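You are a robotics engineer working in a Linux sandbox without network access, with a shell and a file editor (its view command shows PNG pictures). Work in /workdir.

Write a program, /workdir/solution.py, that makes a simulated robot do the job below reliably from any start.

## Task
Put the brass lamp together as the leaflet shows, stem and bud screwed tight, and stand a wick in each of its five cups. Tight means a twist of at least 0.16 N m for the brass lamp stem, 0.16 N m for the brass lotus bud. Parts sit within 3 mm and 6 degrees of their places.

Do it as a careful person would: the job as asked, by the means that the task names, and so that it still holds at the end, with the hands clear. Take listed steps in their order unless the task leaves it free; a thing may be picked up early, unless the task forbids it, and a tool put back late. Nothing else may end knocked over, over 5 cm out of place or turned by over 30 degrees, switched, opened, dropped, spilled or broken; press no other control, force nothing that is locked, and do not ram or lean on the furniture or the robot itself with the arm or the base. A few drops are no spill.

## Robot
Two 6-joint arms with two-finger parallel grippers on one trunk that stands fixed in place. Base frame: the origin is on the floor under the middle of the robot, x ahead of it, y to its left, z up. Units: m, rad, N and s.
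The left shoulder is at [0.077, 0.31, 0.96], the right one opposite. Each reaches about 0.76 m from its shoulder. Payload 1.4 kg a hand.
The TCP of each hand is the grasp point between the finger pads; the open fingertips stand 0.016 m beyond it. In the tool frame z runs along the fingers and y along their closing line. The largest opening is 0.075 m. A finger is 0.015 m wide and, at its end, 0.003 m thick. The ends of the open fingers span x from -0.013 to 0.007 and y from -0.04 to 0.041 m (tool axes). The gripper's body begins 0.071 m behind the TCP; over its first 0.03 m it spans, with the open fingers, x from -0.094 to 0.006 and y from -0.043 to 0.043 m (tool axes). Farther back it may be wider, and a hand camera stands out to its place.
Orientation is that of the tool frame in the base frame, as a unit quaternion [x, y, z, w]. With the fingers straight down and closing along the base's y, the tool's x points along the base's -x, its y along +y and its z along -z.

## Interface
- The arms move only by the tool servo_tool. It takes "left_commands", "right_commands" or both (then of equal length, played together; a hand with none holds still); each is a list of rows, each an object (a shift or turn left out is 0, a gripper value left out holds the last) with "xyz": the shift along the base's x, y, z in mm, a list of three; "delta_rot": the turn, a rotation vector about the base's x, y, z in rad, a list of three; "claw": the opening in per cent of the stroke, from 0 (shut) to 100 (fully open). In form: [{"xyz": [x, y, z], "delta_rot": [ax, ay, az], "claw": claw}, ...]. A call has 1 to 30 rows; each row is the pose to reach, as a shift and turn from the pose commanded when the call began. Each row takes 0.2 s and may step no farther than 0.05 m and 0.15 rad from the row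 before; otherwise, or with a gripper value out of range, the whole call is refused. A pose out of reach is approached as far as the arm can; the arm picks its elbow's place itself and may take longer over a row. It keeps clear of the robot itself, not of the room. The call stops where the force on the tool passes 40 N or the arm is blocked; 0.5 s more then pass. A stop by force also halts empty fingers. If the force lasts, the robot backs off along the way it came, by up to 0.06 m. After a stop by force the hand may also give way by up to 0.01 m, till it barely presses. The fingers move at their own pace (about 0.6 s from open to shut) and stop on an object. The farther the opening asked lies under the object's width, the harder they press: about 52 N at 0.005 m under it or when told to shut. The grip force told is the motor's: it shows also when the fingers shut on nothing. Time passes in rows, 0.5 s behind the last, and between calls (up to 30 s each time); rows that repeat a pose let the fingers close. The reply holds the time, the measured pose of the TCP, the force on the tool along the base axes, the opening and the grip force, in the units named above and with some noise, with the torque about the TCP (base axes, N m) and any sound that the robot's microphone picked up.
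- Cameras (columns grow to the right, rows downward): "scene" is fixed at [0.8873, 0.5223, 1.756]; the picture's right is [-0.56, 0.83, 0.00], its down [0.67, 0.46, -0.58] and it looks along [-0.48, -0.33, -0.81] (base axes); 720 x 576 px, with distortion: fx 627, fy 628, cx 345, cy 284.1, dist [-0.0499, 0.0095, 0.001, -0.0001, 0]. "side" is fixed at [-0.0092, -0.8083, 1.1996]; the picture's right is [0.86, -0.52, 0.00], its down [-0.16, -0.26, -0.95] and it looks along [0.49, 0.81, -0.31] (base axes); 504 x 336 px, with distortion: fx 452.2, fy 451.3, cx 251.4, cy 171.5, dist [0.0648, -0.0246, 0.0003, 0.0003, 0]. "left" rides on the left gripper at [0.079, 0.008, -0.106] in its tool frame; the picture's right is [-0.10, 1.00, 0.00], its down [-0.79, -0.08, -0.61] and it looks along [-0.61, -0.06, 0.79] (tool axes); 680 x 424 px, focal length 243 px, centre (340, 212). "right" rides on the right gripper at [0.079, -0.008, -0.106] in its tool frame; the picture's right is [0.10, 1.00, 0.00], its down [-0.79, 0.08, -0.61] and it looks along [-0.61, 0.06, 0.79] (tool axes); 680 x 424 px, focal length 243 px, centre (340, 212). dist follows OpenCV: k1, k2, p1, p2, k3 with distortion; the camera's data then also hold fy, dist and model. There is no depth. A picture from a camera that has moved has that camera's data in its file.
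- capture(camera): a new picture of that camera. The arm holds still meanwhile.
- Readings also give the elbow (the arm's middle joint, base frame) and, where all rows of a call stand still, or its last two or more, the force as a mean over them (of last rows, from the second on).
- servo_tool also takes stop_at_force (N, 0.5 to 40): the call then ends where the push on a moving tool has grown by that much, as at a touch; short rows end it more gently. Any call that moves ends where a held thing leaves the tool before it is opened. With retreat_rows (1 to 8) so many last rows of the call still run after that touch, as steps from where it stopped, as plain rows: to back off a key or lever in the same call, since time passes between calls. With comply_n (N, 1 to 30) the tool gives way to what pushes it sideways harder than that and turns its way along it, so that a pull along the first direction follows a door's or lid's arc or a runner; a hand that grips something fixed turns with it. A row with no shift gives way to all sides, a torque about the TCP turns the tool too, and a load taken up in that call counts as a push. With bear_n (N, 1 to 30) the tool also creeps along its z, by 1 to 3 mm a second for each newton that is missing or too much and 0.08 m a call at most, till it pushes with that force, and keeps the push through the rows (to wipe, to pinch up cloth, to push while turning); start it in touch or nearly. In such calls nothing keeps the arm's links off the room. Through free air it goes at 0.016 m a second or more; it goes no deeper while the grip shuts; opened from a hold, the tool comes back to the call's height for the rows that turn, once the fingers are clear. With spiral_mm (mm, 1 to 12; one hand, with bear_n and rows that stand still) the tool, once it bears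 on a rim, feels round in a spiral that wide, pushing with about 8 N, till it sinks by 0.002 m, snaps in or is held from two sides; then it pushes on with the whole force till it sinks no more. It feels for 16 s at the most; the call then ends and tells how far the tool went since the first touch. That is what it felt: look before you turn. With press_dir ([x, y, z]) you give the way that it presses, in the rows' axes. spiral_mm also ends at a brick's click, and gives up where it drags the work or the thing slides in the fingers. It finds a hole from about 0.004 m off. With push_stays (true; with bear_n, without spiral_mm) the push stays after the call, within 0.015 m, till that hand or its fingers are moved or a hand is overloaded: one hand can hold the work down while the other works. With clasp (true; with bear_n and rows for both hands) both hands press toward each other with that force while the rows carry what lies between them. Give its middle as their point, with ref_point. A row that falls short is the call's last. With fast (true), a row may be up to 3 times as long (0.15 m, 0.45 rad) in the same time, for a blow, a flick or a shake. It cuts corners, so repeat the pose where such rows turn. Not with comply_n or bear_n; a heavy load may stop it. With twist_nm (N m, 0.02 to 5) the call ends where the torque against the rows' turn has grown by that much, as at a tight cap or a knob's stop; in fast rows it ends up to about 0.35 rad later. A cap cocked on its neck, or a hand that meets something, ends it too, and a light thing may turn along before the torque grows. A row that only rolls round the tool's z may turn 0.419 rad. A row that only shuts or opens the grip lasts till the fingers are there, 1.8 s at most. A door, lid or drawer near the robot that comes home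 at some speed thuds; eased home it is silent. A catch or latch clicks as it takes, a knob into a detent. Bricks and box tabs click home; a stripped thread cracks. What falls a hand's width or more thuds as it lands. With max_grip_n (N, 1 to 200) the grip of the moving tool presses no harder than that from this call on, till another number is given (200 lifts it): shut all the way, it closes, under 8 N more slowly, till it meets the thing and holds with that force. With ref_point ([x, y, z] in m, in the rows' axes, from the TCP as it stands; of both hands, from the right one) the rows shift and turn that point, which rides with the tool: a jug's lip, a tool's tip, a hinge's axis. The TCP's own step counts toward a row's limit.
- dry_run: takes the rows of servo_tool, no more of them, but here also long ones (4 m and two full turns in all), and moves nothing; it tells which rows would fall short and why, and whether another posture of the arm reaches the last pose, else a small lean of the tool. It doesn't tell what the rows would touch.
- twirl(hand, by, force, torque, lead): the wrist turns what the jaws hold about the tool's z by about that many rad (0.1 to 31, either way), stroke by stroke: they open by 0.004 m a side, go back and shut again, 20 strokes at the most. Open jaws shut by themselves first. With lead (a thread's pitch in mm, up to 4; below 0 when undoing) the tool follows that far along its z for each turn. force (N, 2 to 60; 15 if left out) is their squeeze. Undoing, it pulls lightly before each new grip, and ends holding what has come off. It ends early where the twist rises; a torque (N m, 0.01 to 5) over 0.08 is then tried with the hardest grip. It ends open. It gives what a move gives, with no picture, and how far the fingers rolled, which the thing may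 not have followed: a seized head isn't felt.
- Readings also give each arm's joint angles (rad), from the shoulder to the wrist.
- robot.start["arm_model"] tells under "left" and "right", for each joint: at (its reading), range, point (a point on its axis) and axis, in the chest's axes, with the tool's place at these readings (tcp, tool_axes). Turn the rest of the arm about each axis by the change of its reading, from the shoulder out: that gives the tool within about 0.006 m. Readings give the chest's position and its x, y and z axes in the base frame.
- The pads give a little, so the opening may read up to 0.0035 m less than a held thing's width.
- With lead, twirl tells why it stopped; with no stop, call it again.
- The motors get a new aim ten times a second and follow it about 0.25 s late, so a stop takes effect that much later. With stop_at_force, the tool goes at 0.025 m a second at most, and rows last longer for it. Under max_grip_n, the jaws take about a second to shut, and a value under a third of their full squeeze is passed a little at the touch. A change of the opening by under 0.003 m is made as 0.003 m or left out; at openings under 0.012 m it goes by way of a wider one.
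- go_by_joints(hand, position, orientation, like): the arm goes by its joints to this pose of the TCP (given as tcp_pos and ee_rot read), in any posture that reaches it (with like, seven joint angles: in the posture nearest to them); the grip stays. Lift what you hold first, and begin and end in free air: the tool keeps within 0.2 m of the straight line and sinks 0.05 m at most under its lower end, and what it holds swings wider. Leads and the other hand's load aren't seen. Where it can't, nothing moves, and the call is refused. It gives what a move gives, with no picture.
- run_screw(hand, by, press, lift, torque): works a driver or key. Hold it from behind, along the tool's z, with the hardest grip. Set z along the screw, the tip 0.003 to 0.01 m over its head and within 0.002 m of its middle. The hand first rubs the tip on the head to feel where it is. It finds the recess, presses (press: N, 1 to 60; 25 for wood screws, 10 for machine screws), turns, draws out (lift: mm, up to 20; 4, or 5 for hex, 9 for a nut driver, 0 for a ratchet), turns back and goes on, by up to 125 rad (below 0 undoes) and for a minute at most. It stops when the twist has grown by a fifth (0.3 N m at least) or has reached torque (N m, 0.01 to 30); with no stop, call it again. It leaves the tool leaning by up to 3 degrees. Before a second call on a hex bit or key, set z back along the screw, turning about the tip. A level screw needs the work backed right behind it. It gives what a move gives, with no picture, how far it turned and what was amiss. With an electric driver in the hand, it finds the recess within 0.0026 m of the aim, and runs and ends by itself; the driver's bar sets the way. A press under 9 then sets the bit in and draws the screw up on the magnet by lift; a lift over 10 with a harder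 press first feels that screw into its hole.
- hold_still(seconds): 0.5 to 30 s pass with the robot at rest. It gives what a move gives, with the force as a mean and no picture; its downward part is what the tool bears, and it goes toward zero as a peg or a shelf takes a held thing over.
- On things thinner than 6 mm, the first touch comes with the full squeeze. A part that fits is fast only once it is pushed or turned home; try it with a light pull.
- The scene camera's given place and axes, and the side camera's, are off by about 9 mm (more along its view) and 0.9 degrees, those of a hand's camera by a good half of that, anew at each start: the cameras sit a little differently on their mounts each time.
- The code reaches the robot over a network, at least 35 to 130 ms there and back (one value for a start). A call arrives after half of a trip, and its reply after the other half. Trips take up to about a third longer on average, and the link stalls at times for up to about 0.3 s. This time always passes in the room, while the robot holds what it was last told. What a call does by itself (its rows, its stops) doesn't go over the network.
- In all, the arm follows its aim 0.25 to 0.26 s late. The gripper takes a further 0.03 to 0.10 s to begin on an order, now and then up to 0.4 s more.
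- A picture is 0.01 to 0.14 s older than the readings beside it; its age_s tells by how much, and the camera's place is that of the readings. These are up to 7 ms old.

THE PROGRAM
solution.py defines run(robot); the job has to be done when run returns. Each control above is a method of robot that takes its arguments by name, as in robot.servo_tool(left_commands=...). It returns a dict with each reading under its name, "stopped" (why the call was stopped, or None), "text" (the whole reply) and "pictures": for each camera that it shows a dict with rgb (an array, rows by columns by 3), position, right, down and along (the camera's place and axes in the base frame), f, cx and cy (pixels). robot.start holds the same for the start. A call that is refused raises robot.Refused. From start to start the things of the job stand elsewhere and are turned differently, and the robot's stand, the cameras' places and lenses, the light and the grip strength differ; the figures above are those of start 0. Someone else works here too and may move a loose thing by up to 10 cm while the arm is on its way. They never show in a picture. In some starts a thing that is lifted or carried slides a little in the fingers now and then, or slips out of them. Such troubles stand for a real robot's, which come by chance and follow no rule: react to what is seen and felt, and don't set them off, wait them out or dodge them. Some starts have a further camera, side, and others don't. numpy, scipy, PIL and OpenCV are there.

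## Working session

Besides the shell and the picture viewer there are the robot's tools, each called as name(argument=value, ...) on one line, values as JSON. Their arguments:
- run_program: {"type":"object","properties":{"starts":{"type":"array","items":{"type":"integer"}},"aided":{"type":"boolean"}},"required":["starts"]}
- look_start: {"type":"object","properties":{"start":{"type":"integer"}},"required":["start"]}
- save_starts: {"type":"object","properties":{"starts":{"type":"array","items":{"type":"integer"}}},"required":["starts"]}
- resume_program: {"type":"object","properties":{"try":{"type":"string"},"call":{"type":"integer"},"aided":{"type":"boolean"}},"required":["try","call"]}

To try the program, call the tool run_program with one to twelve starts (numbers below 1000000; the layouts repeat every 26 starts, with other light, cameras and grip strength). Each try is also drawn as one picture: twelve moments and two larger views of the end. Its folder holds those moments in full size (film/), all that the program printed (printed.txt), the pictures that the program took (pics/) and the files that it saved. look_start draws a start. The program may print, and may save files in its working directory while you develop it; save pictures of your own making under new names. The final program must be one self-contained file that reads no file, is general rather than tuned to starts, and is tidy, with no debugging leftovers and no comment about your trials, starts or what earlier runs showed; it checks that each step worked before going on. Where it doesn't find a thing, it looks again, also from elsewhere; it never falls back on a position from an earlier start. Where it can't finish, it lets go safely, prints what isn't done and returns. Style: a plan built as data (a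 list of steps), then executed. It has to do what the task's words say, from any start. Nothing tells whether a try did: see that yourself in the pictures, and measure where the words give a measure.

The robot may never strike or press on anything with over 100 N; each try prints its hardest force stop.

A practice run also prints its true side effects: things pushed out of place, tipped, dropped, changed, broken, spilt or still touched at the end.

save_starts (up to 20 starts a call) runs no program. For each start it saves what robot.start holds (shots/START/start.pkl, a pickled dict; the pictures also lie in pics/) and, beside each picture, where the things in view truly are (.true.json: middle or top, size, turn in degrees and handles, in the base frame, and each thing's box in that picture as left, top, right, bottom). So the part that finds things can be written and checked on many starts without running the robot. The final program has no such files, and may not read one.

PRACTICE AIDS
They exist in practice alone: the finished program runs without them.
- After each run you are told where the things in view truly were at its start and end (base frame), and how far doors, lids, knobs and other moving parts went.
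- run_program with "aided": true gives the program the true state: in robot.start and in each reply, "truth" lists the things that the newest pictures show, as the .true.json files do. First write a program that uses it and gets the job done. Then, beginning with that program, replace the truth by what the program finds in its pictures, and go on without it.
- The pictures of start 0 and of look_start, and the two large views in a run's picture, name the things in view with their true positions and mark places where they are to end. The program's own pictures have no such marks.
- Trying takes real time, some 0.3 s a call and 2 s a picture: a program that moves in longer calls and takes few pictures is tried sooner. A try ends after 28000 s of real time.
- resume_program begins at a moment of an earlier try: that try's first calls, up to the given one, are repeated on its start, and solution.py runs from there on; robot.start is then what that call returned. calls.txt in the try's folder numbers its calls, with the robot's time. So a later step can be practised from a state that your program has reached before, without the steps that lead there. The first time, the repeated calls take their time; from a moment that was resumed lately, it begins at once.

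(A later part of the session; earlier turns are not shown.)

```bash
cd /workdir/dev; cat src/60_planning.py src/65_paths.py
```

```text
# ---------------------------------------------------------------- planning

def filled(corners, spacing):
    """Evenly spaced points in the hull of the corners, beginning with those."""
    kept = np.array(corners, float)
    for ends in combinations(corners, 2):
        for point in np.linspace(*ends, 40):
            if norm(kept - point).min() > spacing:
                kept = np.r_[kept, [point]]
    return kept


HAND_SPHERES = np.array(  # centre and radius in mm, and the finger that each rides on
    [(x, finger * y, z, radius, finger) for finger in (1, -1)
     for body, spacing, radius in ((FINGER_TIP, 4.5, 0), (FINGER_ROOT, 12, 2)) for x, y, z in filled(body, spacing)]
    + [(*point, 7, 0) for point in filled(HOUSING, 27)] + [(20, 0, -115, 27, 0), (50, 0, -115, 27, 0)])
EYE = np.array([79, 0, -106]) * MM  # about where a hand's camera sits
LEANS, BEARINGS = np.arange(-135, 136, 15) * DEG, np.arange(0, 360, 10) * DEG
FINGER_ROOM = 10 * MM  # the jaws open by this much more than a part is wide
RUN_UP, LIFT = 50 * MM, 40 * MM  # the straight stretches of the empty and of the loaded hand
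RELAY_COST = 4.0


def arm_spheres(arm, joints, opening, load=np.zeros((0, 3))):
    """Centres and radii of spheres that cover the hand, its camera, its load (tool-frame points) and the forearm."""
    frames = arm.frames(joints)
    camera = transform(arm.mount, grid((-10, -10, -10), (10, 10, -10), 20).reshape(-1, 3) * MM)
    tool, (elbow, wrist, hand) = frames[-1], (frames[k][..., None, :3, 3] for k in (2, 3, 4))
    spread = HAND_SPHERES[:, 4:] * (tool[..., :3, 1] * np.reshape(opening, (-1, 1)) / 2)[..., None, :]
    centres = [transform(tool, HAND_SPHERES[:, :3] * MM) + spread, transform(tool, camera), transform(tool, load),
               hand, wrist + (elbow - wrist) * np.linspace(0, 1, 6)[:, None]]
    return np.concatenate(centres, -2), MM * np.r_[HAND_SPHERES[:, 3], [16] * 4, [0] * len(load), [45] * 7]


def grip_table(*rows):
    """Ways to hold a part: the tool's pose in the part's frame, how far the jaws open round it, and how poor the grip is."""
    return np.rec.array(list(rows), dtype=[("pose", float, (4, 4)), ("opening", float), ("cost", float)])


def grips_on(shape):
    rows = []
    for aside in (-4 * MM, 0, 4 * MM):
        pads = lambda beyond: FINGERS_DOWN @ shift(aside, 0, beyond - 16 * MM)
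        for height, beyond, opening in shape.holds:
            cost = (2.7 * MM / beyond) ** 2 + ((height - shape.holds[0, 0]) / shape.height) ** 2 + 100 * abs(aside)
            for lean in LEANS:
                pose = shift(z=height) @ turn("y", -lean) @ pads(beyond)
                facing = unit(transform(pose, EYE) - shape.middle)[2]  # seen along its axis or from below, it is hard to make out
                unseen = 3 * max(facing, 0) ** 16 * (shape in (BUD, WICK)) + 8 * max(-facing - 0.5, 0)
                rows.append((pose, opening, cost + unseen + 0.5 * (lean - 0.2) ** 2))
        if shape is BUD:  # end to end, where its sides can't be reached
            rows += [(shift(*shape.middle) @ turn("x", way * 90 * DEG) @ pads(4 * MM), shape.height + FINGER_ROOM, 3 + 300 * abs(aside))
                     for way in (1, -1)]
    palm = np.array([(-94, -43, -135), (7, 43, -62)]) * MM
    return grip_table(*(row for row in rows if box_distance(transform(inverse(row[0]), shape.skin), *palm).min() > 5 * MM))


def stances(arm, scene, part, grips, others, lift=LIFT):
    """Tool poses round the part, for each grip and bearing, and their costs (infinite where they won't do)."""
    poses = part.pose @ turn("z", BEARINGS) @ grips.pose[:, None]
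    path = [poses] + [pose for share in (1, 0.4) for pose in (poses @ shift(z=-share * RUN_UP), shift(z=share * lift) @ poses)]
    joints, slack = arm.backward(np.array(path))
    slack = slack.min(0)
    able = (slack > 0.04) & (transform(poses, np.r_[[EYE], np.array(HOUSING) * MM])[..., 2].min(-1) > TABLE)
    wicks, rooms = [other for other in others if other.shape is WICK], np.ones((3, *able.shape))
    for stage in joints:
        centres, radii = arm_spheres(arm, stage[able], grips.opening[able.nonzero()[0]])
        shut = arm_spheres(arm, stage[able], 0)[0]
        gaps = [scene.distance(centres + 2.5 * MM * UP, [part]) - MM,  # a fingertip may brush the ground
                parts_distance(centres, others), np.minimum(parts_distance(centres, wicks), parts_distance(shut, wicks))]
        rooms[:, able] = np.minimum(rooms[:, able], (gaps - radii).min(-1))
        able &= (rooms[0] > -2 * MM) & (rooms[1:] > 0).all(0)
    short = lambda value, enough: np.maximum(1 - value / enough, 0) ** 2
    costs = (6 * short(rooms[0], 4.2 * MM) + 8 * (rooms[0] < 0) + 2 * short(rooms[1], 12 * MM) + 12 * short(rooms[2], 9 * MM)
             + 1.5 * short(slack, 0.4) + 4 * short(slack, 0.15) + 0.15 * (joints[0, ..., 4:] ** 2).sum(-1))
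    for pose in part.shunned:
        costs += 8 * np.exp(-2 * ((poses - pose) ** 2).sum((-2, -1)))
    return poses, np.where(able, costs, np.inf)


def best_stances(arm, scene, part, grips, others):
    poses, costs = stances(arm, scene, part, grips, others)
    return poses[np.arange(len(grips)), costs.argmin(1)], costs.min(1)


@dataclass
class Route:
    """One carry: which arm takes the part at which tool pose, and where it puts it."""
    cost: float
    arm: Arm = None
    opening: float = 0.0
    take: np.ndarray = None
    goal: np.ndarray = None
    give: np.ndarray = None


class Options:
    """The grips with which the arms can hold a part where it is, and the best tool pose for each."""

    def __init__(self, arms, scene, part, others):
        self.scene, self.shape, self.others, self.grips = scene, part.shape, others, grips_on(part.shape)
        reaches = self.grips.pose[:, 2, 3] + 12 * MM * self.grips.pose[:, 2, 2] - part.shape.core
        self.grips.cost += (part.shape.weight * reaches * np.sin(part.tilt) / 0.05) ** 2  # a heavy lying part would swing in the fingers
        self.choices = {arm: best_stances(arm, scene, part, self.grips, others) for arm in arms}

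    def to(self, goal):
        best = Route(np.inf)
        for arm, (takes, costs) in self.choices.items():
            costs = costs + self.grips.cost
            for batch in np.array_split(np.argsort(costs), len(costs) // 20 + 1):
                if costs[batch[0]] < best.cost - 0.2:
                    gives, more = best_stances(arm, self.scene, Part(self.shape, goal), self.grips[batch], self.others)
                    k = (costs[batch] + more).argmin()
                    route = Route(costs[batch[k]] + more[k], arm, self.grips.opening[batch[k]], takes[batch[k]], goal, gives[k])
                    best = min(best, route, key=lambda route: route.cost)
        return best


def resting_places(scene, part, others):
    """Poses in which the part could be put down for a while, on the board and clear of everything."""
    radius = max(part.shape.radius, part.reach if part.shape in (BUD, WICK) else 0)
    inset = BOARD_SIZE / 2 - min(radius, 0.03) - 10 * MM
    spots = transform(scene.board.pose, grid((*-inset, 0), (*inset, 0), 10 * MM).reshape(-1, 3))
    room = np.minimum(scene.distance(spots + 0.06 * UP, []) + 0.05, parts_distance(spots + 8 * MM * UP, others))
    room = np.minimum(room, norm(spots - transform(scene.board.pose, PEG))) - radius
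    worth, poses = np.where(room > 6 * MM, 3 * np.minimum(room, 0.05) - norm(spots - (0.3, 0, BOARD)), -np.inf), []
    while np.isfinite(worth.max()) and len(poses) < 3:
        poses.append(shift(*spots[worth.argmax()]))
        worth[norm(spots - poses[-1][:3, 3]) < 0.07] = -np.inf
    if part.shape in (BUD, WICK) and poses:
        lying = shift(z=part.shape.radius) @ turn("z", np.arange(8) * 45 * DEG) @ turn("y", 90 * DEG) @ shift(z=-part.shape.core)
        poses += list(poses[0] @ lying)
    return poses


def plan_route(arms, scene, part, goals):
    """The carry to one of the goals, or to a resting place from which another grip or the other arm does better."""
    others = scene.without(part)
    start = Options(arms, scene, part, others)
    routes = [start.to(goal) for goal in goals]
    if min(route.cost for route in routes) > RELAY_COST + 3:
        ends = [Options(arms, scene, Part(part.shape, goal), others) for goal in sorted(goals, key=lambda goal: goal[0, 3])[:2]]
        for pose in resting_places(scene, part, others):
            routes.append(start.to(pose))
            if np.isfinite(routes[-1].cost):
                routes[-1].cost += min(end.to(pose).cost for end in ends) + RELAY_COST
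    return min(routes, key=lambda route: route.cost)


def plan_strokes(arms, scene, part):
    """The arm, the tool's first pose and the angle of a long clockwise stroke about the part's axis."""
    grips = grips_on(part.shape)
    grips = grips[grips.pose[:, 2, 2] < -0.7]  # a leaning hand drags the lamp about
    others, best = scene.without(part), (np.inf,)
    for arm in arms:
        poses, costs = stances(arm, scene, part, grips, others, lift=0.0)
        for length in range(4, 19):
            runs = (np.arange(len(BEARINGS))[:, None] - np.arange(length + 1)) % len(BEARINGS)
            totals = costs[:, runs].max(2) + (2 * grips.cost + 12 * grips.pose[:, 2, 2])[:, None] + 40 / length
            grip, first = np.unravel_index(totals.argmin(), totals.shape)
            if totals[grip, first] < best[0]:
                best = totals[grip, first], arm, poses[grip, first], length * BEARINGS[1]
    if len(best) == 1:
        raise Trouble(f"there is no way to turn the {part.shape.name}")
    return best[1:]


def plan_giving(arm, scene, goals, drop=4 * MM):
    """The best of the goals for the part as it sits in the hand: its number, the tool's pose there, and how much higher that holds it."""
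    grips, best = grip_table((inverse(arm.held.pose), arm.width + FINGER_ROOM, 0.0)), (np.inf,)
    for k, goal in enumerate(goals):
        for rise in np.arange(0, drop + 1e-6, MM):  # the fingers may need it let go a little higher
            poses, costs = best_stances(arm, scene, Part(arm.held.shape, shift(z=rise) @ goal), grips, scene.parts)
            if costs[0] + rise / (1.5 * MM) < best[0]:
                best = costs[0] + rise / (1.5 * MM), k, poses[0], rise
    if len(best) == 1:
        raise Trouble(f"the {arm.held.shape.name} can't be put down in this grip")
    return best[1:]


# ---------------------------------------------------------------- paths and viewpoints

MARGIN = 12 * MM


def clearances(arm, scene, joints, opening):
    """The spheres of the arm and its load in these postures, and how far each keeps from everything."""
    centres, radii = arm_spheres(arm, joints, opening, arm.held.skin[::3] if arm.held else np.zeros((0, 3)))
    gaps = scene.distance(centres, scene.parts) - radii
    if arm.held:  # should it slip out, it is to fall on the counter
        gaps[:, 0] = np.minimum(gaps[:, 0], scene.over_counter(centres[:, 0]))
    return centres, gaps


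def plan_path(arm, scene, goal, opening, chance):
    """Postures from the present one to the goal, with free straight moves between them."""
    ends = np.array([arm.joints, goal])
    end_centres, end_gaps = clearances(arm, scene, ends, opening)

    def free(joints):
        centres, gaps = clearances(arm, scene, joints, opening)
        allowed = (end_gaps - MM + 0.2 * norm(centres[:, None] - end_centres)).min(1)
        return (gaps > np.minimum(allowed, MARGIN)).all(1)

    @cache
    def passable(i, j):
        steps = np.linspace(nodes[i], nodes[j], int(5 * lengths[i, j]))
        return free(steps[3::6]).all() and free(steps).all()

    nodes = ends
    shares, rises, backs = np.reshape(np.meshgrid([0, 0.5, 1], [0.02, 0.05, 0.1, 0.16, 0.22], [0, 0.04, 0.1]), (3, -1))
    for spread in (0, 0.15, 0.3, 0.5):
        blends = ends[0] + shares[:, None] * (ends[1] - ends[0]) + chance.normal(0, spread, (len(shares), 6))
        joints, slack = arm.backward(shift(z=rises) @ arm.forward(blends) @ shift(z=-backs))
        nodes = np.r_[nodes, joints[(slack > 0.05) & free(joints)]]
        tips = arm.forward(nodes)[:, :3, 3]
        lengths = norm(tips[:, None] - tips) / 0.04 + norm(nodes[:, None] - nodes) / 0.3 + 3
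        links = lengths.copy()
        while (before := shortest_path(links, indices=0, return_predecessors=True)[1])[1] >= 0:
            chain = [1]
            while chain[0]:
                chain.insert(0, before[chain[0]])
            blocked = next((pair for pair in zip(chain, chain[1:]) if not passable(*sorted(pair))), None)
            if blocked is None:
                return nodes[chain]
            links[blocked] = links[blocked[::-1]] = np.inf
    raise Trouble("there is no free path")


def eased(arm, postures):
    """Joint angles, one for each servo row, that begin and end each stretch gently."""
    path = []
    for start, end in zip(postures, postures[1:]):
        way = twist_between(arm.forward(start), arm.forward(end))
        rows = int(1.5 * max(norm(way[:3]) / 0.04, norm(way[3:]) / 0.13, abs(end - start).max() / 0.13)) + 2
        path += [start + (end - start) * (1 - np.cos(np.pi * row / rows)) / 2 for row in range(1, rows + 1)]
    return path


def plan_vantage(arm, scene, part, near, eyes, chance, lowest=0.0):
    """A tool pose round the one given that shows the part well, and from another side than these eyes."""
    pivot, view, screens = shift(*part.middle), View(arm, arm.picture), scene.screens(part)
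    window = view.clear * (1 - view.silhouette(arm.held.skin)) if arm.held else view.clear
    marks = part.skin[::len(part.skin) // 40 + 1]
    for spread in (1, 1.6, 2.5):
        swings, nudges = spread * chance.normal(size=(2, 1500, 6)) * [[(0, 0, 0, 0.3, 0.3, 0.5)], [(0.025,) * 3 + (0.2,) * 3]]
        poses = nudged(pivot, swings) @ inverse(pivot) @ nudged(near, nudges)
        joints, slack = arm.backward(poses)
        shown = sample(window, np.round(view.project(transform(view.tool @ inverse(poses), marks)))).mean(1)
        sights = (poses @ arm.mount)[:, :3, 3] - part.middle
        apart = norm(unit(sights)[:, None] - unit(np.reshape(eyes, (-1, 3)) - part.middle)).min(1, initial=0.6)
        worth = (0.2 + apart) * np.minimum(max(0.15, 2 * part.reach) / norm(sights), 1) / (1 + 0.1 * norm(joints - arm.joints))
        best = np.argsort(-worth * shown * (slack > 0.1) * (poses[:, 2, 3] > lowest))[:250]
        best = best[(slack[best] > 0.1) & (poses[best, 2, 3] > lowest)]
        best = best[clearances(arm, scene, joints[best], arm.width)[1].min(1, initial=1) > MARGIN + 8 * MM][:24]
        shares = np.array([visible_outline(part, view.as_from(joints[k]), screens)[4] for k in best])
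        if len(best) > 3 and shares.max() > 0.1:
            return poses[best[(worth[best] * shares).argmax()]]
    raise Trouble(f"there is no view of the {part.shape.name}")
```

```bash
cd /workdir/dev; sed -n 1,290p src/70_job.py
```

```text
# ---------------------------------------------------------------- the job

SURVEY = {  # tool poses for the first pictures: x, y, z, heading, lean, roll
    "left": [(0.27, 0.28, 1.06, -0.1, 0.6, 0.0), (0.42, 0.2, 1.06, -0.2, 0.5, 0.0), (0.30, 0.10, 0.96, -0.2, 0.1, 0.0),
             (0.38, 0.06, 0.96, -0.6, 0.15, 1.1), (0.46, 0.05, 0.96, -0.1, 0.3, 0.0), (0.38, -0.03, 0.98, -1.2, 0.4, 0.0),
             (0.33, -0.04, 0.95, -0.8, 0.15, -0.9)],
    "right": [(0.33, -0.47, 0.97, -0.3, 0.3, 0.0), (0.37, -0.45, 0.88, 0.2, 0.25, 0.0), (0.28, -0.30, 1.04, 0.0, 0.6, 0.0),
              (0.40, -0.30, 0.96, 0.0, 0.1, 1.2), (0.52, -0.27, 0.95, 0.0, 0.25, 0.0), (0.43, -0.17, 0.98, 1.0, 0.35, 0.0),
              (0.27, -0.17, 0.95, 0.1, 0.05, 0.0), (0.38, -0.08, 0.96, 0.6, 0.15, -1.1), (0.47, -0.08, 0.955, 0.1, 0.3, 0.0),
              (0.35, 0.06, 0.97, 0.8, 0.3, 0.0)]}
SEATS = {FOOT: 0.0, DISH: 42 * MM, STEM: 56 * MM, RING: 155 * MM, BUD: 171 * MM}  # heights in the finished lamp
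STUDS = {DISH: FOOT, STEM: FOOT, RING: STEM, BUD: STEM}  # on whose stud each part goes
THREADS, LEAD = {STEM: 6 * np.pi, BUD: 12 * np.pi}, 0.2 * MM  # about how far they turn till tight, and sink for each rad
TIGHT = 0.22  # N m; the task asks for 0.16
HOVER = 22 * MM  # over a stud, for the last look
SWEEPS = [(0, 0), (0, 0), (0, 2), (0, -2), (-3, 0), (0, 4), (0, -4), (3, 0)]  # mm ahead of and beside where a stud is seen
CUP_FLOORS = CUPS @ shift(z=2.5 * MM)
SEATED = np.r_[2 * MM, 2 * MM, 2 * MM, 0.01, 0.01, 0.2]  # doubts about a part on the lamp,
GRIPPED = np.r_[[1.2 * MM] * 3, [0.03] * 3]  # about one in the hand,
SLID = np.r_[3 * MM, 0.5 * MM, 3 * MM, 0.03, 0.1, 0.03]  # about one that has slid there, in the tool's axes,
ASKEW = np.r_[[5 * MM] * 3, [0.2] * 3]  # and about one that may sit wrongly
FAR_REACHES = (16, 12, 9, 7, 5, 4, 3, 2, 2)  # pixels, to find the edges of the lamp from afar


class Job:
    """What is known of the counter and the lamp, and the steps that work on them."""

    def __init__(self, robot):
        self.arms = [Arm(robot, name) for name in SURVEY]
        self.chance = np.random.default_rng(0)
        self.scene = None
        self.lamp, self.cups = {}, {}  # the parts put together, by shape, and the wicks, by cup
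        self.turned = {}  # how far the stem and the bud have been screwed on
        self.lost = []  # parts that went missing, where they were last seen

    def loose(self, shape):
        return [part for part in self.scene.without(*self.lamp.values(), *self.cups.values()) if part.shape is shape]

    # moving

    def move(self, arm, pose, opening=None):
        goal, slack = arm.backward(pose)
        if slack < 0:
            raise Trouble("a pose is out of reach")
        postures = plan_path(arm, self.scene, goal, max(arm.width, opening or 0), self.chance)
        note("move", arm.name, pose[:3, 3], len(postures))
        arm.run(eased(arm, postures), opening)
        arm.trim(postures[-1] - postures[-2])

    def park(self, arm):
        pose = tool_pose(0.15, 0.56 * arm.side, 1.07, 1.25 * arm.side, 0.5)
        if norm(arm.pose[:3, 3] - pose[:3, 3]) > 0.05:
            self.move(arm, pose)

    def travel(self, arm, pose, opening=None):
        """Bring one hand to the pose, with the other out of its way."""
        self.park(self.arms[arm is self.arms[0]])
        self.move(arm, pose, opening)

    def back_off(self, arm):
        arm.withdraw(arm.pose @ shift(z=-RUN_UP))

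    def lift(self, arm):
        arm.withdraw(shift(z=LIFT) @ arm.pose)

    # looking

    def views_of(self, arm, part, near, eyes=(), count=2, lowest=0.0):
        """Pictures of the part from round the pose near, from sides unlike each other and the given eyes."""
        views = []
        for _ in range(count):
            self.travel(arm, plan_vantage(arm, self.scene, part, near, [*eyes, *(view.eye for view in views)], self.chance, lowest))
            views.append(arm.look())
        return views

    def standpoint(self, part, lowest=0.0):
        """An arm, and a tool pose over the part, to look at it from."""
        x, y, z = part.middle
        arm = min(self.arms, key=lambda arm: abs(y - 0.8 * arm.base[1] - 0.2 * arm.pose[1, 3]))
        away = part.middle - arm.base
        near = tool_pose(x, y, z, np.arctan2(away[1], away[0]), np.clip(3.5 * (norm(away[:2]) - 0.38), 0, 0.9))
        return arm, shift(z=max(0.05, lowest - z - 0.02)) @ near @ shift(z=-0.05)

    def views_from_above(self, part, lowest=0.0):
        arm, near = self.standpoint(part, lowest)
        return self.views_of(arm, part, near, lowest=lowest)

    def survey(self):
        """Calibrate both hands and find the board, the mat and the parts."""
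        aside = lambda arm: arm.follow(straight(arm.pose, tool_pose(0.22, 0.36 * arm.side, 1.0, 0, 0.1), 0.04, 0.13))
        views = []
        for arm, other in (self.arms, self.arms[::-1]):
            aside(other)
            for place in SURVEY[arm.name]:
                arm.follow(straight(arm.pose, tool_pose(*place), 0.04, 0.12))
                views.append(arm.look())
        calibrate(self.arms, views)
        board = find_board(views)
        self.scene = scene = Scene(board, find_mat(views, board))
        for shape in (FOOT, DISH, RING, STEM, BUD, WICK):
            places = scene.places_for(shape, board[:3, 3] + (0, 0.04, 0), np.array([0.18, 0.36]))
            scene.parts += search(shape, views, places, scene, shape.count)
        note("survey", board[:3, 3], self.scene.mat[:3, 3], *[f"\n   {p.shape.name} {p.middle} {p.tilt / DEG:.0f} {p.match:.2f}" for p in scene.parts])

    def seek(self, shape):
        """The loose parts of this shape.  A missing one is looked for where it got lost, and all over if no other is known."""
        scene, views, known = self.scene, [], len(self.loose(shape))
        on_ground = lambda spot: Part(WICK, shift(*spot[:2], scene.ground(spot)))
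        likely = [part.middle for part in self.lost[::-1] if part.shape is shape] or [transform(scene.board.pose, PEG + (0.04, 0, 0))]
        marks = [on_ground(spot) for spot in transform(scene.board.pose, grid((-0.13, -0.27, 0), (0.13, 0.39, 0), 0.13).reshape(-1, 3))]
        marks += [on_ground(spot) for spot in likely] + [self.lamp[tray] for tray in (DISH, RING) if tray in self.lamp]
        marks.sort(key=lambda mark: min(norm((mark.middle - spot) * (1, 1, 0.3)) + 0.02 * age for age, spot in enumerate(likely)))
        for mark in marks[:3 if known else None]:
            if len(self.loose(shape)) > known or sum(part.shape is shape for part in scene.parts) >= shape.count:
                break
            with suppress(Trouble):
                views = views[-6:] + self.views_from_above(mark, lowest=0.87 if STEM in self.lamp else 0.93)
                scene.parts += search(shape, views, scene.places_for(shape, mark.middle, 0.1), scene, 1)
            note("seek", shape.name, mark.middle, [(p.middle, round(p.match, 2)) for p in self.loose(shape)])
        if not self.loose(shape):
            raise Trouble(f"the {shape.name} wasn't found")
        return self.loose(shape)

    def forget(self, part):
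        self.scene.parts.remove(part)
        self.lost.append(part)

    def fitted(self, part, views):
        """A loose part as the views show it near its known place; its match is 0 if its colour is wrong."""
        trials, screens = [(Part(part.shape, part.pose), ANYHOW)], self.scene.screens(part)
        if part.tilt < 12 * DEG:
            yaw = np.arctan2(part.pose[1, 0], part.pose[0, 0])
            trials.insert(0, (Part(part.shape, shift(*part.pose[:3, 3]) @ turn("z", yaw)), STANDING))
        found = right_way_round(best_fit(trials, views, screens), views, screens)
        note("refind", part.shape.name, (twist_between(part.pose, found.pose) * 1e3).round(1), "tilt %.0f match %.2f colour %.2f" % (found.tilt / DEG, found.match, colour_share(found, views, screens)), [v.id for v in views])
        found.match *= colour_share(found, views, screens) > 0.6
        return found

    def refind(self, part, found, views):
        """Take over where a loose part was found, or search round it; if it has gone far, the step has to begin again."""
        scene, shape, before = self.scene, part.shape, part.middle
        self.forget(part)
        if found.match < 0.7:
            near = search(shape, views, scene.places_for(shape, before, 0.12), scene, 1)
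            if near and (near[0].match > found.match + 0.1 or found.match < 0.5):
                found = near[0]
        if found.match < 0.5:
            raise Trouble(f"the {shape.name} is no longer there")
        part.pose, part.match = found.pose, found.match
        scene.parts.append(self.lost.pop())
        if norm(part.middle - before) > 15 * MM:
            raise Trouble(f"the {shape.name} has been moved")

    def sight(self, arm, part, near):
        """Look at a loose part from two sides round the pose near, and from two more if it isn't plain; gives the views."""
        views = []
        for _ in range(2):
            views += self.views_of(arm, part, near, [(near @ arm.mount)[:3, 3], *(view.eye for view in views)])
            found = self.fitted(part, views)
            if found.match > 0.75:
                break
        self.refind(part, found, views)
        part.pose = self.scene.settled(part)
        return views

    def height_of(self, shape):
        """How high a part sits on the lamp just now."""
        return SEATS[shape] + (LEAD * max(THREADS[shape] - self.turned[shape], 0) if shape in THREADS else 0)

    def column(self, count=None):
        """The lamp's round parts, or so many of the lowest, as one part."""
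        bodies = [(shape.bodies[0][0], shift(z=self.height_of(shape))) for shape in list(self.lamp)[:count] if shape is not RING]
        return Part(Shape("lamp", bodies, core=(0, 0)), shift(*self.lamp[FOOT].pose[:2, 3], TABLE))

    def refind_lamp(self, views):
        """Bring the lamp in line with fresh views and tell whether they show it; if it has gone far, the step has to begin again."""
        column, before = self.column(), self.lamp[FOOT].middle
        screens = self.scene.screens(*(part for part in self.lamp.values() if part.shape is not RING))
        found = best_fit([(self.column(), STANDING)], views, screens, FAR_REACHES)
        if found.match < 0.55:  # its top part may have come off, or it may stand elsewhere
            trials = [found, self.column(max(len(self.lamp) - 1, 1))]
            trials += [Part(column.shape, pose) for pose in brassy_places(column.shape, column.pose, views)]
            screens = self.scene.screens(*self.lamp.values(), *self.cups.values())
            found = best_fit([(trial, STANDING) for trial in trials], views, screens)
        note("lamp", (twist_between(self.lamp[FOOT].pose, found.pose) * 1e3).round(1), "match %.2f" % found.match, [v.id for v in views])
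        if found.match < 0.5:
            return False
        for shape, part in self.lamp.items():
            yaw = np.arctan2(part.pose[1, 0], part.pose[0, 0]) if shape is RING else 0.0
            part.pose = shift(*transform(found.pose, self.height_of(shape) * UP)) @ turn("z", yaw)
        if RING in self.lamp:
            ring = self.lamp[RING]
            trials = [(Part(RING, ring.pose @ turn("z", yaw * DEG)), SEATED) for yaw in (0, 12, -12, 24, -24, 36)]
            found = best_fit(trials[:1], views, self.scene.screens(ring), FAR_REACHES)
            if found.match < 0.8:
                found = best_fit(trials, views, self.scene.screens(ring), FAR_REACHES)
            note("ring", (twist_between(ring.pose, found.pose) * 1e3).round(1), "match %.2f" % found.match)
            ring.pose, ring.match = found.pose, found.match
            for cup, wick in self.cups.items():
                wick.pose = ring.pose @ CUP_FLOORS[cup]
        for view, slip in zip(views, found.slips):
            view.align(slip, views[-1])
        if norm(self.lamp[FOOT].middle - before) > 15 * MM:
            raise Trouble("the lamp has been moved")
        return True

    def sight_lamp(self, arm, part, near, views=()):
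        """Look at a part of the lamp from two sides round the pose near, and from more till the lamp is made out."""
        views = list(views)
        for count in range(2, 6):
            views += self.views_of(arm, part, near, [view.eye for view in views], count - len(views))
            if self.refind_lamp(views):
                return views
            part = self.lamp[FOOT]
        raise Trouble("the lamp can't be made out")

    def refind_held(self, arm, view):
        """See how the part sits in the hand; it may have swung or slid between the pads."""
        tool, screens = view.tool, self.scene.screens()
        found = best_fit([(arm.held.moved(tool), GRIPPED)], [view], screens, (6, 4, 3, 2))
        if found.match < 0.8:
            doubt = SLID[:, None] * np.kron(np.eye(2), tool[:3, :3].T)
            slid = best_fit([(arm.held.moved(tool @ turn("y", swing * DEG)), doubt) for swing in (0, 7, -7, 14, -14, 22, -22, 32, -32)],
                            [view], screens)
            found = slid if slid.match > max(0.75, found.match + 0.15) else found
        note("held", found.shape.name, (twist_between(tool @ arm.held.pose @ shift(*found.shape.middle), found.pose @ shift(*found.shape.middle)) * 1e3).round(1), "match %.2f" % found.match, "w %.1f" % (arm.width * 1e3), [view.id])
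        if found.match > 0.5:
            arm.held = found.moved(inverse(tool))

    # taking and giving

    def take(self, part, goals):
        """Pick the part up in a grip that suits one of the goals or a resting place; gives the route."""
        shape = part.shape
        route = plan_route(self.arms, self.scene, part, goals)
        arm, near = (route.arm, route.take @ shift(z=-RUN_UP)) if route.arm else self.standpoint(part)
        views = self.sight(arm, part, near)
        route = plan_route(self.arms, self.scene, part, goals)
        if not route.arm:
            raise Trouble(f"the {shape.name} is out of reach")
        arm, planned = route.arm, part.pose
        part.shunned += (route.take,)
        note("route", shape.name, arm.name, "%.1f" % route.cost, (inverse(part.pose) @ route.take)[:3, 2:].T.ravel().round(3), "%.0f" % (route.opening * 1e3), "relay" * all(route.goal is not goal for goal in goals))
        self.travel(arm, route.take @ shift(z=-RUN_UP), route.opening)
        views.append(arm.look())
        if best_fit([(Part(shape, planned), SEATED)], views[-1:], self.scene.screens(part)).match < 0.4:  # it may just have been moved
            views = views[-1:]
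        self.refind(part, self.fitted(part, views), views)
        take = part.pose @ inverse(planned) @ route.take
        arm.approach(take, -RUN_UP * take[:3, 2])
        arm.grip(0, 5 if shape is WICK else 8 if route.opening > 0.05 else 200)
        note("gripped", shape.name, "%.1f" % (arm.width * 1e3), (twist_between(take, arm.pose) * 1e3).round(1))
        if not 0.25 * route.opening < arm.width < route.opening - 2 * MM:
            raise Trouble(f"the {shape.name} isn't between the fingers")
        self.scene.parts.remove(part)
        arm.held = part.moved(inverse(arm.pose))
        pads = transform(inverse(take), part.middle)[1] - arm.held.middle[1]
        arm.held = arm.held.moved(shift(y=pads))  # the jaws centre it
        arm.burden_point = arm.held.middle
        arm.bear(shape.weight)
        self.lift(arm)
        self.check_hold(arm)
        return route

    def check_hold(self, arm):
        if arm.width < 0.3 * arm.held.shape.width:
            raise Trouble(f"the {arm.held.shape.name} has slipped out")

    def let_go(self, arm):
        """Open the hand and draw it back; gives the part as it was left."""
        part, arm.held = arm.held.moved(arm.pose), None
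        self.scene.parts.append(part)
        arm.bear(0, arm.width + FINGER_ROOM)
        self.back_off(arm)
        return part

    def set_down(self, arm, goals, drop, views=()):
        """Put the held part at one of the goals (a function that lists them); gives that goal's number and the part.

        Views are given where the goals lie on the lamp.
        """
        k, pose, rise = plan_giving(arm, self.scene, goals(), drop)
        self.travel(arm, shift(z=LIFT) @ pose)
        view = arm.look()
        if views:
            self.refind_lamp([*views, view])
        self.refind_held(arm, view)
        pose = arm.placing(shift(z=rise) @ goals()[k])
```

```bash
cd /workdir/dev; sed -n 290,540p src/70_job.py
```

```text
        pose = arm.placing(shift(z=rise) @ goals()[k])
        above = shift(z=8 * MM) @ pose
        asked = arm.approach(above, (LIFT - 8 * MM) * UP)
        arm.follow(straight(above, shift(z=-2 * MM) @ pose, 3.5 * MM) + (asked - above))
        note("down", (twist_between(pose, arm.pose) * 1e3).round(1), "rise %.1f" % (1e3 * rise))
        self.check_hold(arm)
        if views and arm.pose[2, 3] > pose[2, 3] + 4 * MM:
            raise Trouble(f"the {arm.held.shape.name} doesn't go down")
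        return k, self.let_go(arm)

    def lay_aside(self, arm, places):
        return self.set_down(arm, lambda: places, 12 * MM)[1]

    def fetch(self, shape, goals):
        """Get a part into a hand that can put it at one of the goals, by way of resting places if need be; gives that arm."""
        for arm in self.arms:
            if arm.held:
                return arm
        if all(part.tries >= 4 for part in self.loose(shape)):  # what is known of them may be wrong
            for part in self.loose(shape):
                self.forget(part)
        part = min(self.seek(shape), key=lambda part: (part.tries, part.middle[2] < 0.87, part.tilt < 30 * DEG, part.middle[1]))
        part.tries += 1
        for _ in range(3):
            route = self.take(part, goals)
            if any(route.goal is goal for goal in goals):
                return route.arm
            part = self.lay_aside(route.arm, [route.goal])
        raise Trouble(f"no grip on the {shape.name} will do")

    def recover(self, keep_hold):
        """Draw the hands back, and empty them unless they are to keep hold."""
        for arm in self.arms:
            cramped = self.scene and clearances(arm, self.scene, arm.joints[None], arm.width)[1].min() < MARGIN
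            if arm.held and arm.width > 0.3 * arm.held.shape.width:
                if cramped:
                    self.lift(arm)
                if not keep_hold:
                    self.lay_aside(arm, resting_places(self.scene, arm.held.moved(arm.pose), self.scene.parts))
                continue
            if arm.held:
                self.lost.append(arm.held.moved(arm.pose))
                arm.held = None
            arm.bear(0, np.clip(arm.width + FINGER_ROOM, 0.03, MAX_OPENING))
            if cramped:
                self.back_off(arm)

    # the steps

    def find_foot(self):
        for shape in (STEM, FOOT):
            part = self.seek(shape)[0]
        self.lamp[FOOT] = part
        self.scene.mind_leaflet(part)

    def put_on(self, shape):
        """Fetch a part and put it on its stud; gives a view of it there."""
        carrier = self.lamp[STUDS[shape]]
        depth = SEATS[carrier.shape] + carrier.shape.height - SEATS[shape]
        top_of = lambda part: transform(part.pose, part.shape.height * UP)
        seats = lambda: [shift(*top_of(carrier) - depth * UP)]
        arm = self.fetch(shape, seats())
        above = lambda height: shift(z=depth + height) @ plan_giving(arm, self.scene, seats())[1]
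        views = self.sight_lamp(arm, carrier, above(HOVER + 10 * MM))
        self.refind_held(arm, views[-1])
        self.travel(arm, above(HOVER))

        def stud_top():
            latest = [*views, arm.look()]
            self.refind_lamp(latest)
            self.refind_held(arm, latest[-1])
            stud = best_fit([(Part(carrier.shape, carrier.pose), SEATED)], latest, self.scene.screens(carrier), reaches=(4, 3, 2))
            note("stud", (twist_between(carrier.pose, stud.pose) * 1e3).round(1), "%.2f" % stud.match, ((arm.pose @ arm.held.pose)[:3, 3] - top_of(stud)).round(4) * 1e3)
            return top_of(stud if stud.match > 0.6 else carrier)

        for ahead, aside in np.array(SWEEPS) * MM:
            top = stud_top()
            away = top - arm.base
            sunk = self.thread(arm, shift(*top) @ turn("z", np.arctan2(away[1], away[0])) @ shift(ahead, aside), depth)
            if sunk and norm(stud_top()[:2] - (arm.pose @ arm.held.pose)[:2, 3]) < 6 * MM:
                self.lamp[shape], self.turned[shape] = self.let_go(arm), 0.0
                return arm.look()
            arm.withdraw(shift(z=top[2] + HOVER - (arm.pose @ arm.held.pose)[2, 3]) @ arm.pose)
        raise Trouble(f"the {shape.name} doesn't go on its stud")

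    def thread(self, arm, top, depth):
        """Draw the held part, tipped, along x over the stud's top till its hole catches, and let it down; tells whether it sank."""
        upright = inverse(top) @ arm.placing(top)
        at = lambda ahead, height, tilt: top @ shift(ahead, 0, height) @ turn("y", -tilt) @ upright

        def has_room(tilt):
            joints, slack = arm.backward(np.array([at(-5 * MM, HOVER, tilt), at(-5 * MM, -3 * MM, tilt), at(2 * MM, -6 * MM, tilt)]))
            centres, radii = arm_spheres(arm, joints, arm.width)
            return slack.min() > 0.02 and (self.scene.distance(centres, self.scene.parts) > radii).all()

        def height_after(*poses):
            arm.follow(poses)
            self.check_hold(arm)
            note("thread", "%.0f" % (tilt / DEG), ((inverse(top) @ arm.pose @ arm.held.pose)[:3, 3] * 1e3).round(1), arm.force)
            return (arm.pose @ arm.held.pose)[2, 3] - top[2, 3]

        tilt = next(filter(has_room, np.array([8, 5, 2]) * DEG), 0.0)
        start, behind = at(-5 * MM, HOVER, tilt), at(-5 * MM, -3.5 * MM, tilt)
        touch = height_after(*straight(arm.pose, start, 8 * MM, 0.05), start, *straight(start, behind, 4.3 * MM))
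        beyond, level = at(2 * MM, touch - 4.5 * MM, tilt), at(1.5 * MM, touch - 6 * MM, 0)
        height = height_after(*straight(behind, beyond, 3.3 * MM), *straight(beyond, level, 4 * MM, 0.04), at(0, touch - 7 * MM, 0))
        caught = height < touch - 0.7 * MM
        if not caught or arm.held.shape in THREADS:
            return caught
        return height_after(*straight(arm.pose, shift(z=-depth - height - 4 * MM) @ arm.pose, 4 * MM)) < touch - depth + 6 * MM

    def verify(self, part, sits_right, views):
        """Whether a part on the lamp sits right, by these views or else by fresh ones; gives also the part as it was seen."""
        nearest = min(self.arms, key=lambda arm: norm(arm.pose[:3, 3] - part.middle))
        arm, near = (nearest, nearest.pose) if norm(nearest.pose[:3, 3] - part.middle) < 0.12 else self.standpoint(part)
        for again in (False, True):
            if again:
                arm, near = self.standpoint(part)
                views = self.views_of(arm, part, near, count=3)
            views = self.sight_lamp(arm, part, near, views)
            found = best_fit([(Part(part.shape, part.pose), doubt) for doubt in (SEATED, ASKEW)], views, self.scene.screens(part))
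            note("seat", part.shape.name, ((found.middle - part.middle) * 1e3).round(1), "tilt %.1f match %.2f" % (found.tilt / DEG, found.match), [v.id for v in views])
            if found.tilt < 6 * DEG and sits_right(found.middle - part.middle, found.match):
                return True, found
        return False, found

    def mount(self, shape):
        """Put a part on its stud, unless it is there, and see that it sits right; if not, it counts as loose again."""
        views = [] if shape in self.lamp else [self.put_on(shape)]
        right, found = self.verify(self.lamp[shape], lambda miss, match: norm(miss) < 5 * MM and match > 0.5, views)
        if not right and (self.turned[shape] == 0 or found.match < 0.5):
            self.lamp.pop(shape).pose = found.pose
            raise Trouble(f"the {shape.name} doesn't sit right")

    def tighten(self, shape):
        """Turn a part clockwise, stroke by stroke, till the wrist feels it tight."""
        self.mount(shape)
        part = self.lamp[shape]
        arm, first, sweep = plan_strokes(self.arms, self.scene, part)
        note("strokes", arm.name, "%.0f" % (sweep / DEG), (inverse(part.pose) @ first)[:3, 2:].T)
        count = int(np.ceil(sweep / (30 * DEG)))
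        stroke = turn("z", np.linspace(0, -sweep, 4 * count + 1)) @ inverse(part.pose) @ first
        views = self.sight_lamp(arm, self.column(), part.pose @ stroke[2 * count] @ shift(z=-RUN_UP))
        self.travel(arm, part.pose @ stroke[0] @ shift(z=-RUN_UP), shape.width + FINGER_ROOM)
        self.refind_lamp(views + [arm.look()])
        arm.approach(part.pose @ stroke[0], -RUN_UP * stroke[0, :3, 2])

        def resistance(start, end):
            arm.follow(part.pose @ stroke[4 * start + 1:4 * end + 1])
            return arm.moment[2]

        idle, tight, limit = [resistance(leg, leg + 1) for leg in range(count)], 0, max(self.turned[shape], THREADS[shape]) + 15
        note("idle", np.array(idle))
        while tight < 2:
            if self.turned[shape] > limit:
                raise Trouble(f"the {shape.name} doesn't get tight")
            views = [arm.look()]
            arm.follow(part.pose @ stroke[-2::-1])
            self.refind_lamp(views + [arm.look()])
            arm.grip(0)
            if arm.width < 0.5 * shape.width:
                raise Trouble(f"the {shape.name} isn't between the fingers")
            arm.burden, arm.burden_point = np.r_[1.5 * UP, 0, 0, 0], np.zeros(3)
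            marks = range(count + 1) if tight or self.turned[shape] + sweep > THREADS[shape] - 1 else (0, count)
            for start, end in zip(marks, marks[1:]):
                torque = resistance(start, end) - idle[end - 1]
                self.turned[shape] += sweep * (end - start) / count
                tight = tight + torque // TIGHT if torque > TIGHT and self.turned[shape] > 0.6 * THREADS[shape] else 0
                note("turn", "%.1f %.2f" % (self.turned[shape], torque), (twist_between(part.pose @ stroke[4 * end], arm.pose) * 1e3).round(0), arm.force, "%.1f" % (arm.width * 1e3))
                if tight >= 2:
                    break
            arm.bear(0, shape.width + FINGER_ROOM)
        self.turned[shape] = max(self.turned[shape], THREADS[shape])
        self.back_off(arm)

    def fill_cups(self, count):
        """Stand wicks in the cups till so many are filled."""
        while len(self.cups) < count:
            ring, free = self.lamp[RING], [cup for cup in range(len(CUPS)) if cup not in self.cups]
            goals = lambda: list(ring.pose @ CUP_FLOORS[free] @ shift(z=1.0 * MM))
            arm = self.fetch(WICK, goals())
            free = [cup for cup, goal in zip(free, goals()) if parts_distance(goal[None, :3, 3], self.loose(WICK)) > 12 * MM]
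            views = self.sight_lamp(arm, ring, shift(z=LIFT) @ plan_giving(arm, self.scene, goals())[1])
            self.refind_held(arm, views[-1])
            k, wick = self.set_down(arm, goals, 4 * MM, views)
            self.cups[free[k]] = wick
            self.check_wick(free[k], [arm.look()], 2.3 * MM)

    def check_wick(self, cup, views, leeway):
        """See that a wick stands upright in the middle of this cup; if not, it counts as loose again."""
        right, found = self.verify(self.cups[cup], lambda miss, match: norm(miss[:2]) < leeway and match > 0.7, views)
        if not right:
            self.cups.pop(cup).pose = found.pose
            raise Trouble("a wick doesn't stand right")

    def review(self):
        """See that all wicks still stand."""
        self.fill_cups(len(CUPS))
        arm, near = self.standpoint(self.lamp[RING])
        views = self.views_of(arm, self.lamp[RING], near, count=3)
        for cup in range(len(CUPS)):
            self.check_wick(cup, views, 2.7 * MM)

    def clear_hands(self):
        for arm in self.arms:
            self.park(arm)


PLAN = [
    ("look the counter over", Job.survey),
    ("find the foot", Job.find_foot),
    ("put the dish on the foot", Job.mount, DISH),
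    ("stand the stem on the foot", Job.mount, STEM),
    ("screw the stem tight", Job.tighten, STEM),
    ("put the ring on the stem", Job.mount, RING),
    ("stand the bud on the stem", Job.mount, BUD),
    ("screw the bud tight", Job.tighten, BUD),
    *[(f"stand wick {count} in a cup", Job.fill_cups, count) for count in range(1, len(CUPS) + 1)],
    ("see that all wicks stand", Job.review),
    ("draw the hands back", Job.clear_hands),
]
ATTEMPTS = 16


def carry_out(job, title, action, *arguments):
    """Do one step, afresh after each trouble; tells whether it got done."""
    for attempt in range(ATTEMPTS):
        try:
            action(job, *arguments)
            return True
        except Trouble as trouble:
            print(f"{title}: {trouble}")
            note("TROUBLE", title, trouble)
        for _ in range(3):
            with suppress(Trouble):
                job.recover(keep_hold=attempt % 2 == 0)
                break
    return False


def run(robot):
    job = Job(robot)
    for number, step in enumerate(PLAN):
        if not carry_out(job, *step):
            with suppress(Trouble):
                job.clear_hands()
            print("Not done: " + "; ".join(title for title, *_ in PLAN[number:]))
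            return
    print("The lamp is put together, with a wick in each cup.")
```

```bash
cd /workdir/dev; python build.py x_job.py && cp -r src src_bak7; cat build.py; cat x_job.py
```

```text
import sys,glob,base64,pickle,zlib
# build.py [harness.py] [state.pkl]  -> solution.py
src=''.join(open(f).read() for f in sorted(glob.glob('/workdir/dev/src/*.py')))
open('/workdir/dev/lamp.py','w').write(src)
if len(sys.argv)>1 and sys.argv[1]!='lib':
    src+='\n'+open('/workdir/dev/harness.py').read()
    if len(sys.argv)>2: src+='\nSTATE=%r\n'%base64.b85encode(zlib.compress(open(sys.argv[2],'rb').read())).decode()
    src+='\n'+open(sys.argv[1]).read()
if len(sys.argv)<2 or sys.argv[1]!='lib': open('/workdir/solution.py','w').write(src)
def main(robot):
    first=0
    if 'STATE' in globals():
        first,job=restore(robot)
        if 'PATCH' in globals(): first=PATCH(job,first)
    else: job=Job(robot)
    for number in range(first,min(len(PLAN),LAST)):
        note('STEP',PLAN[number][0],'t=%s'%(_CALLS[-1][2].get('time') if _CALLS else 0))
        if not carry_out(job,*PLAN[number]):
            print('FAILED',PLAN[number][0]);note('FAILED');return
        checkpoint('s%d'%(number+1),(number+1,job))
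    note('DONE t=%s'%_CALLS[-1][2].get('time'))
LAST=99
run=guarded(main)
```

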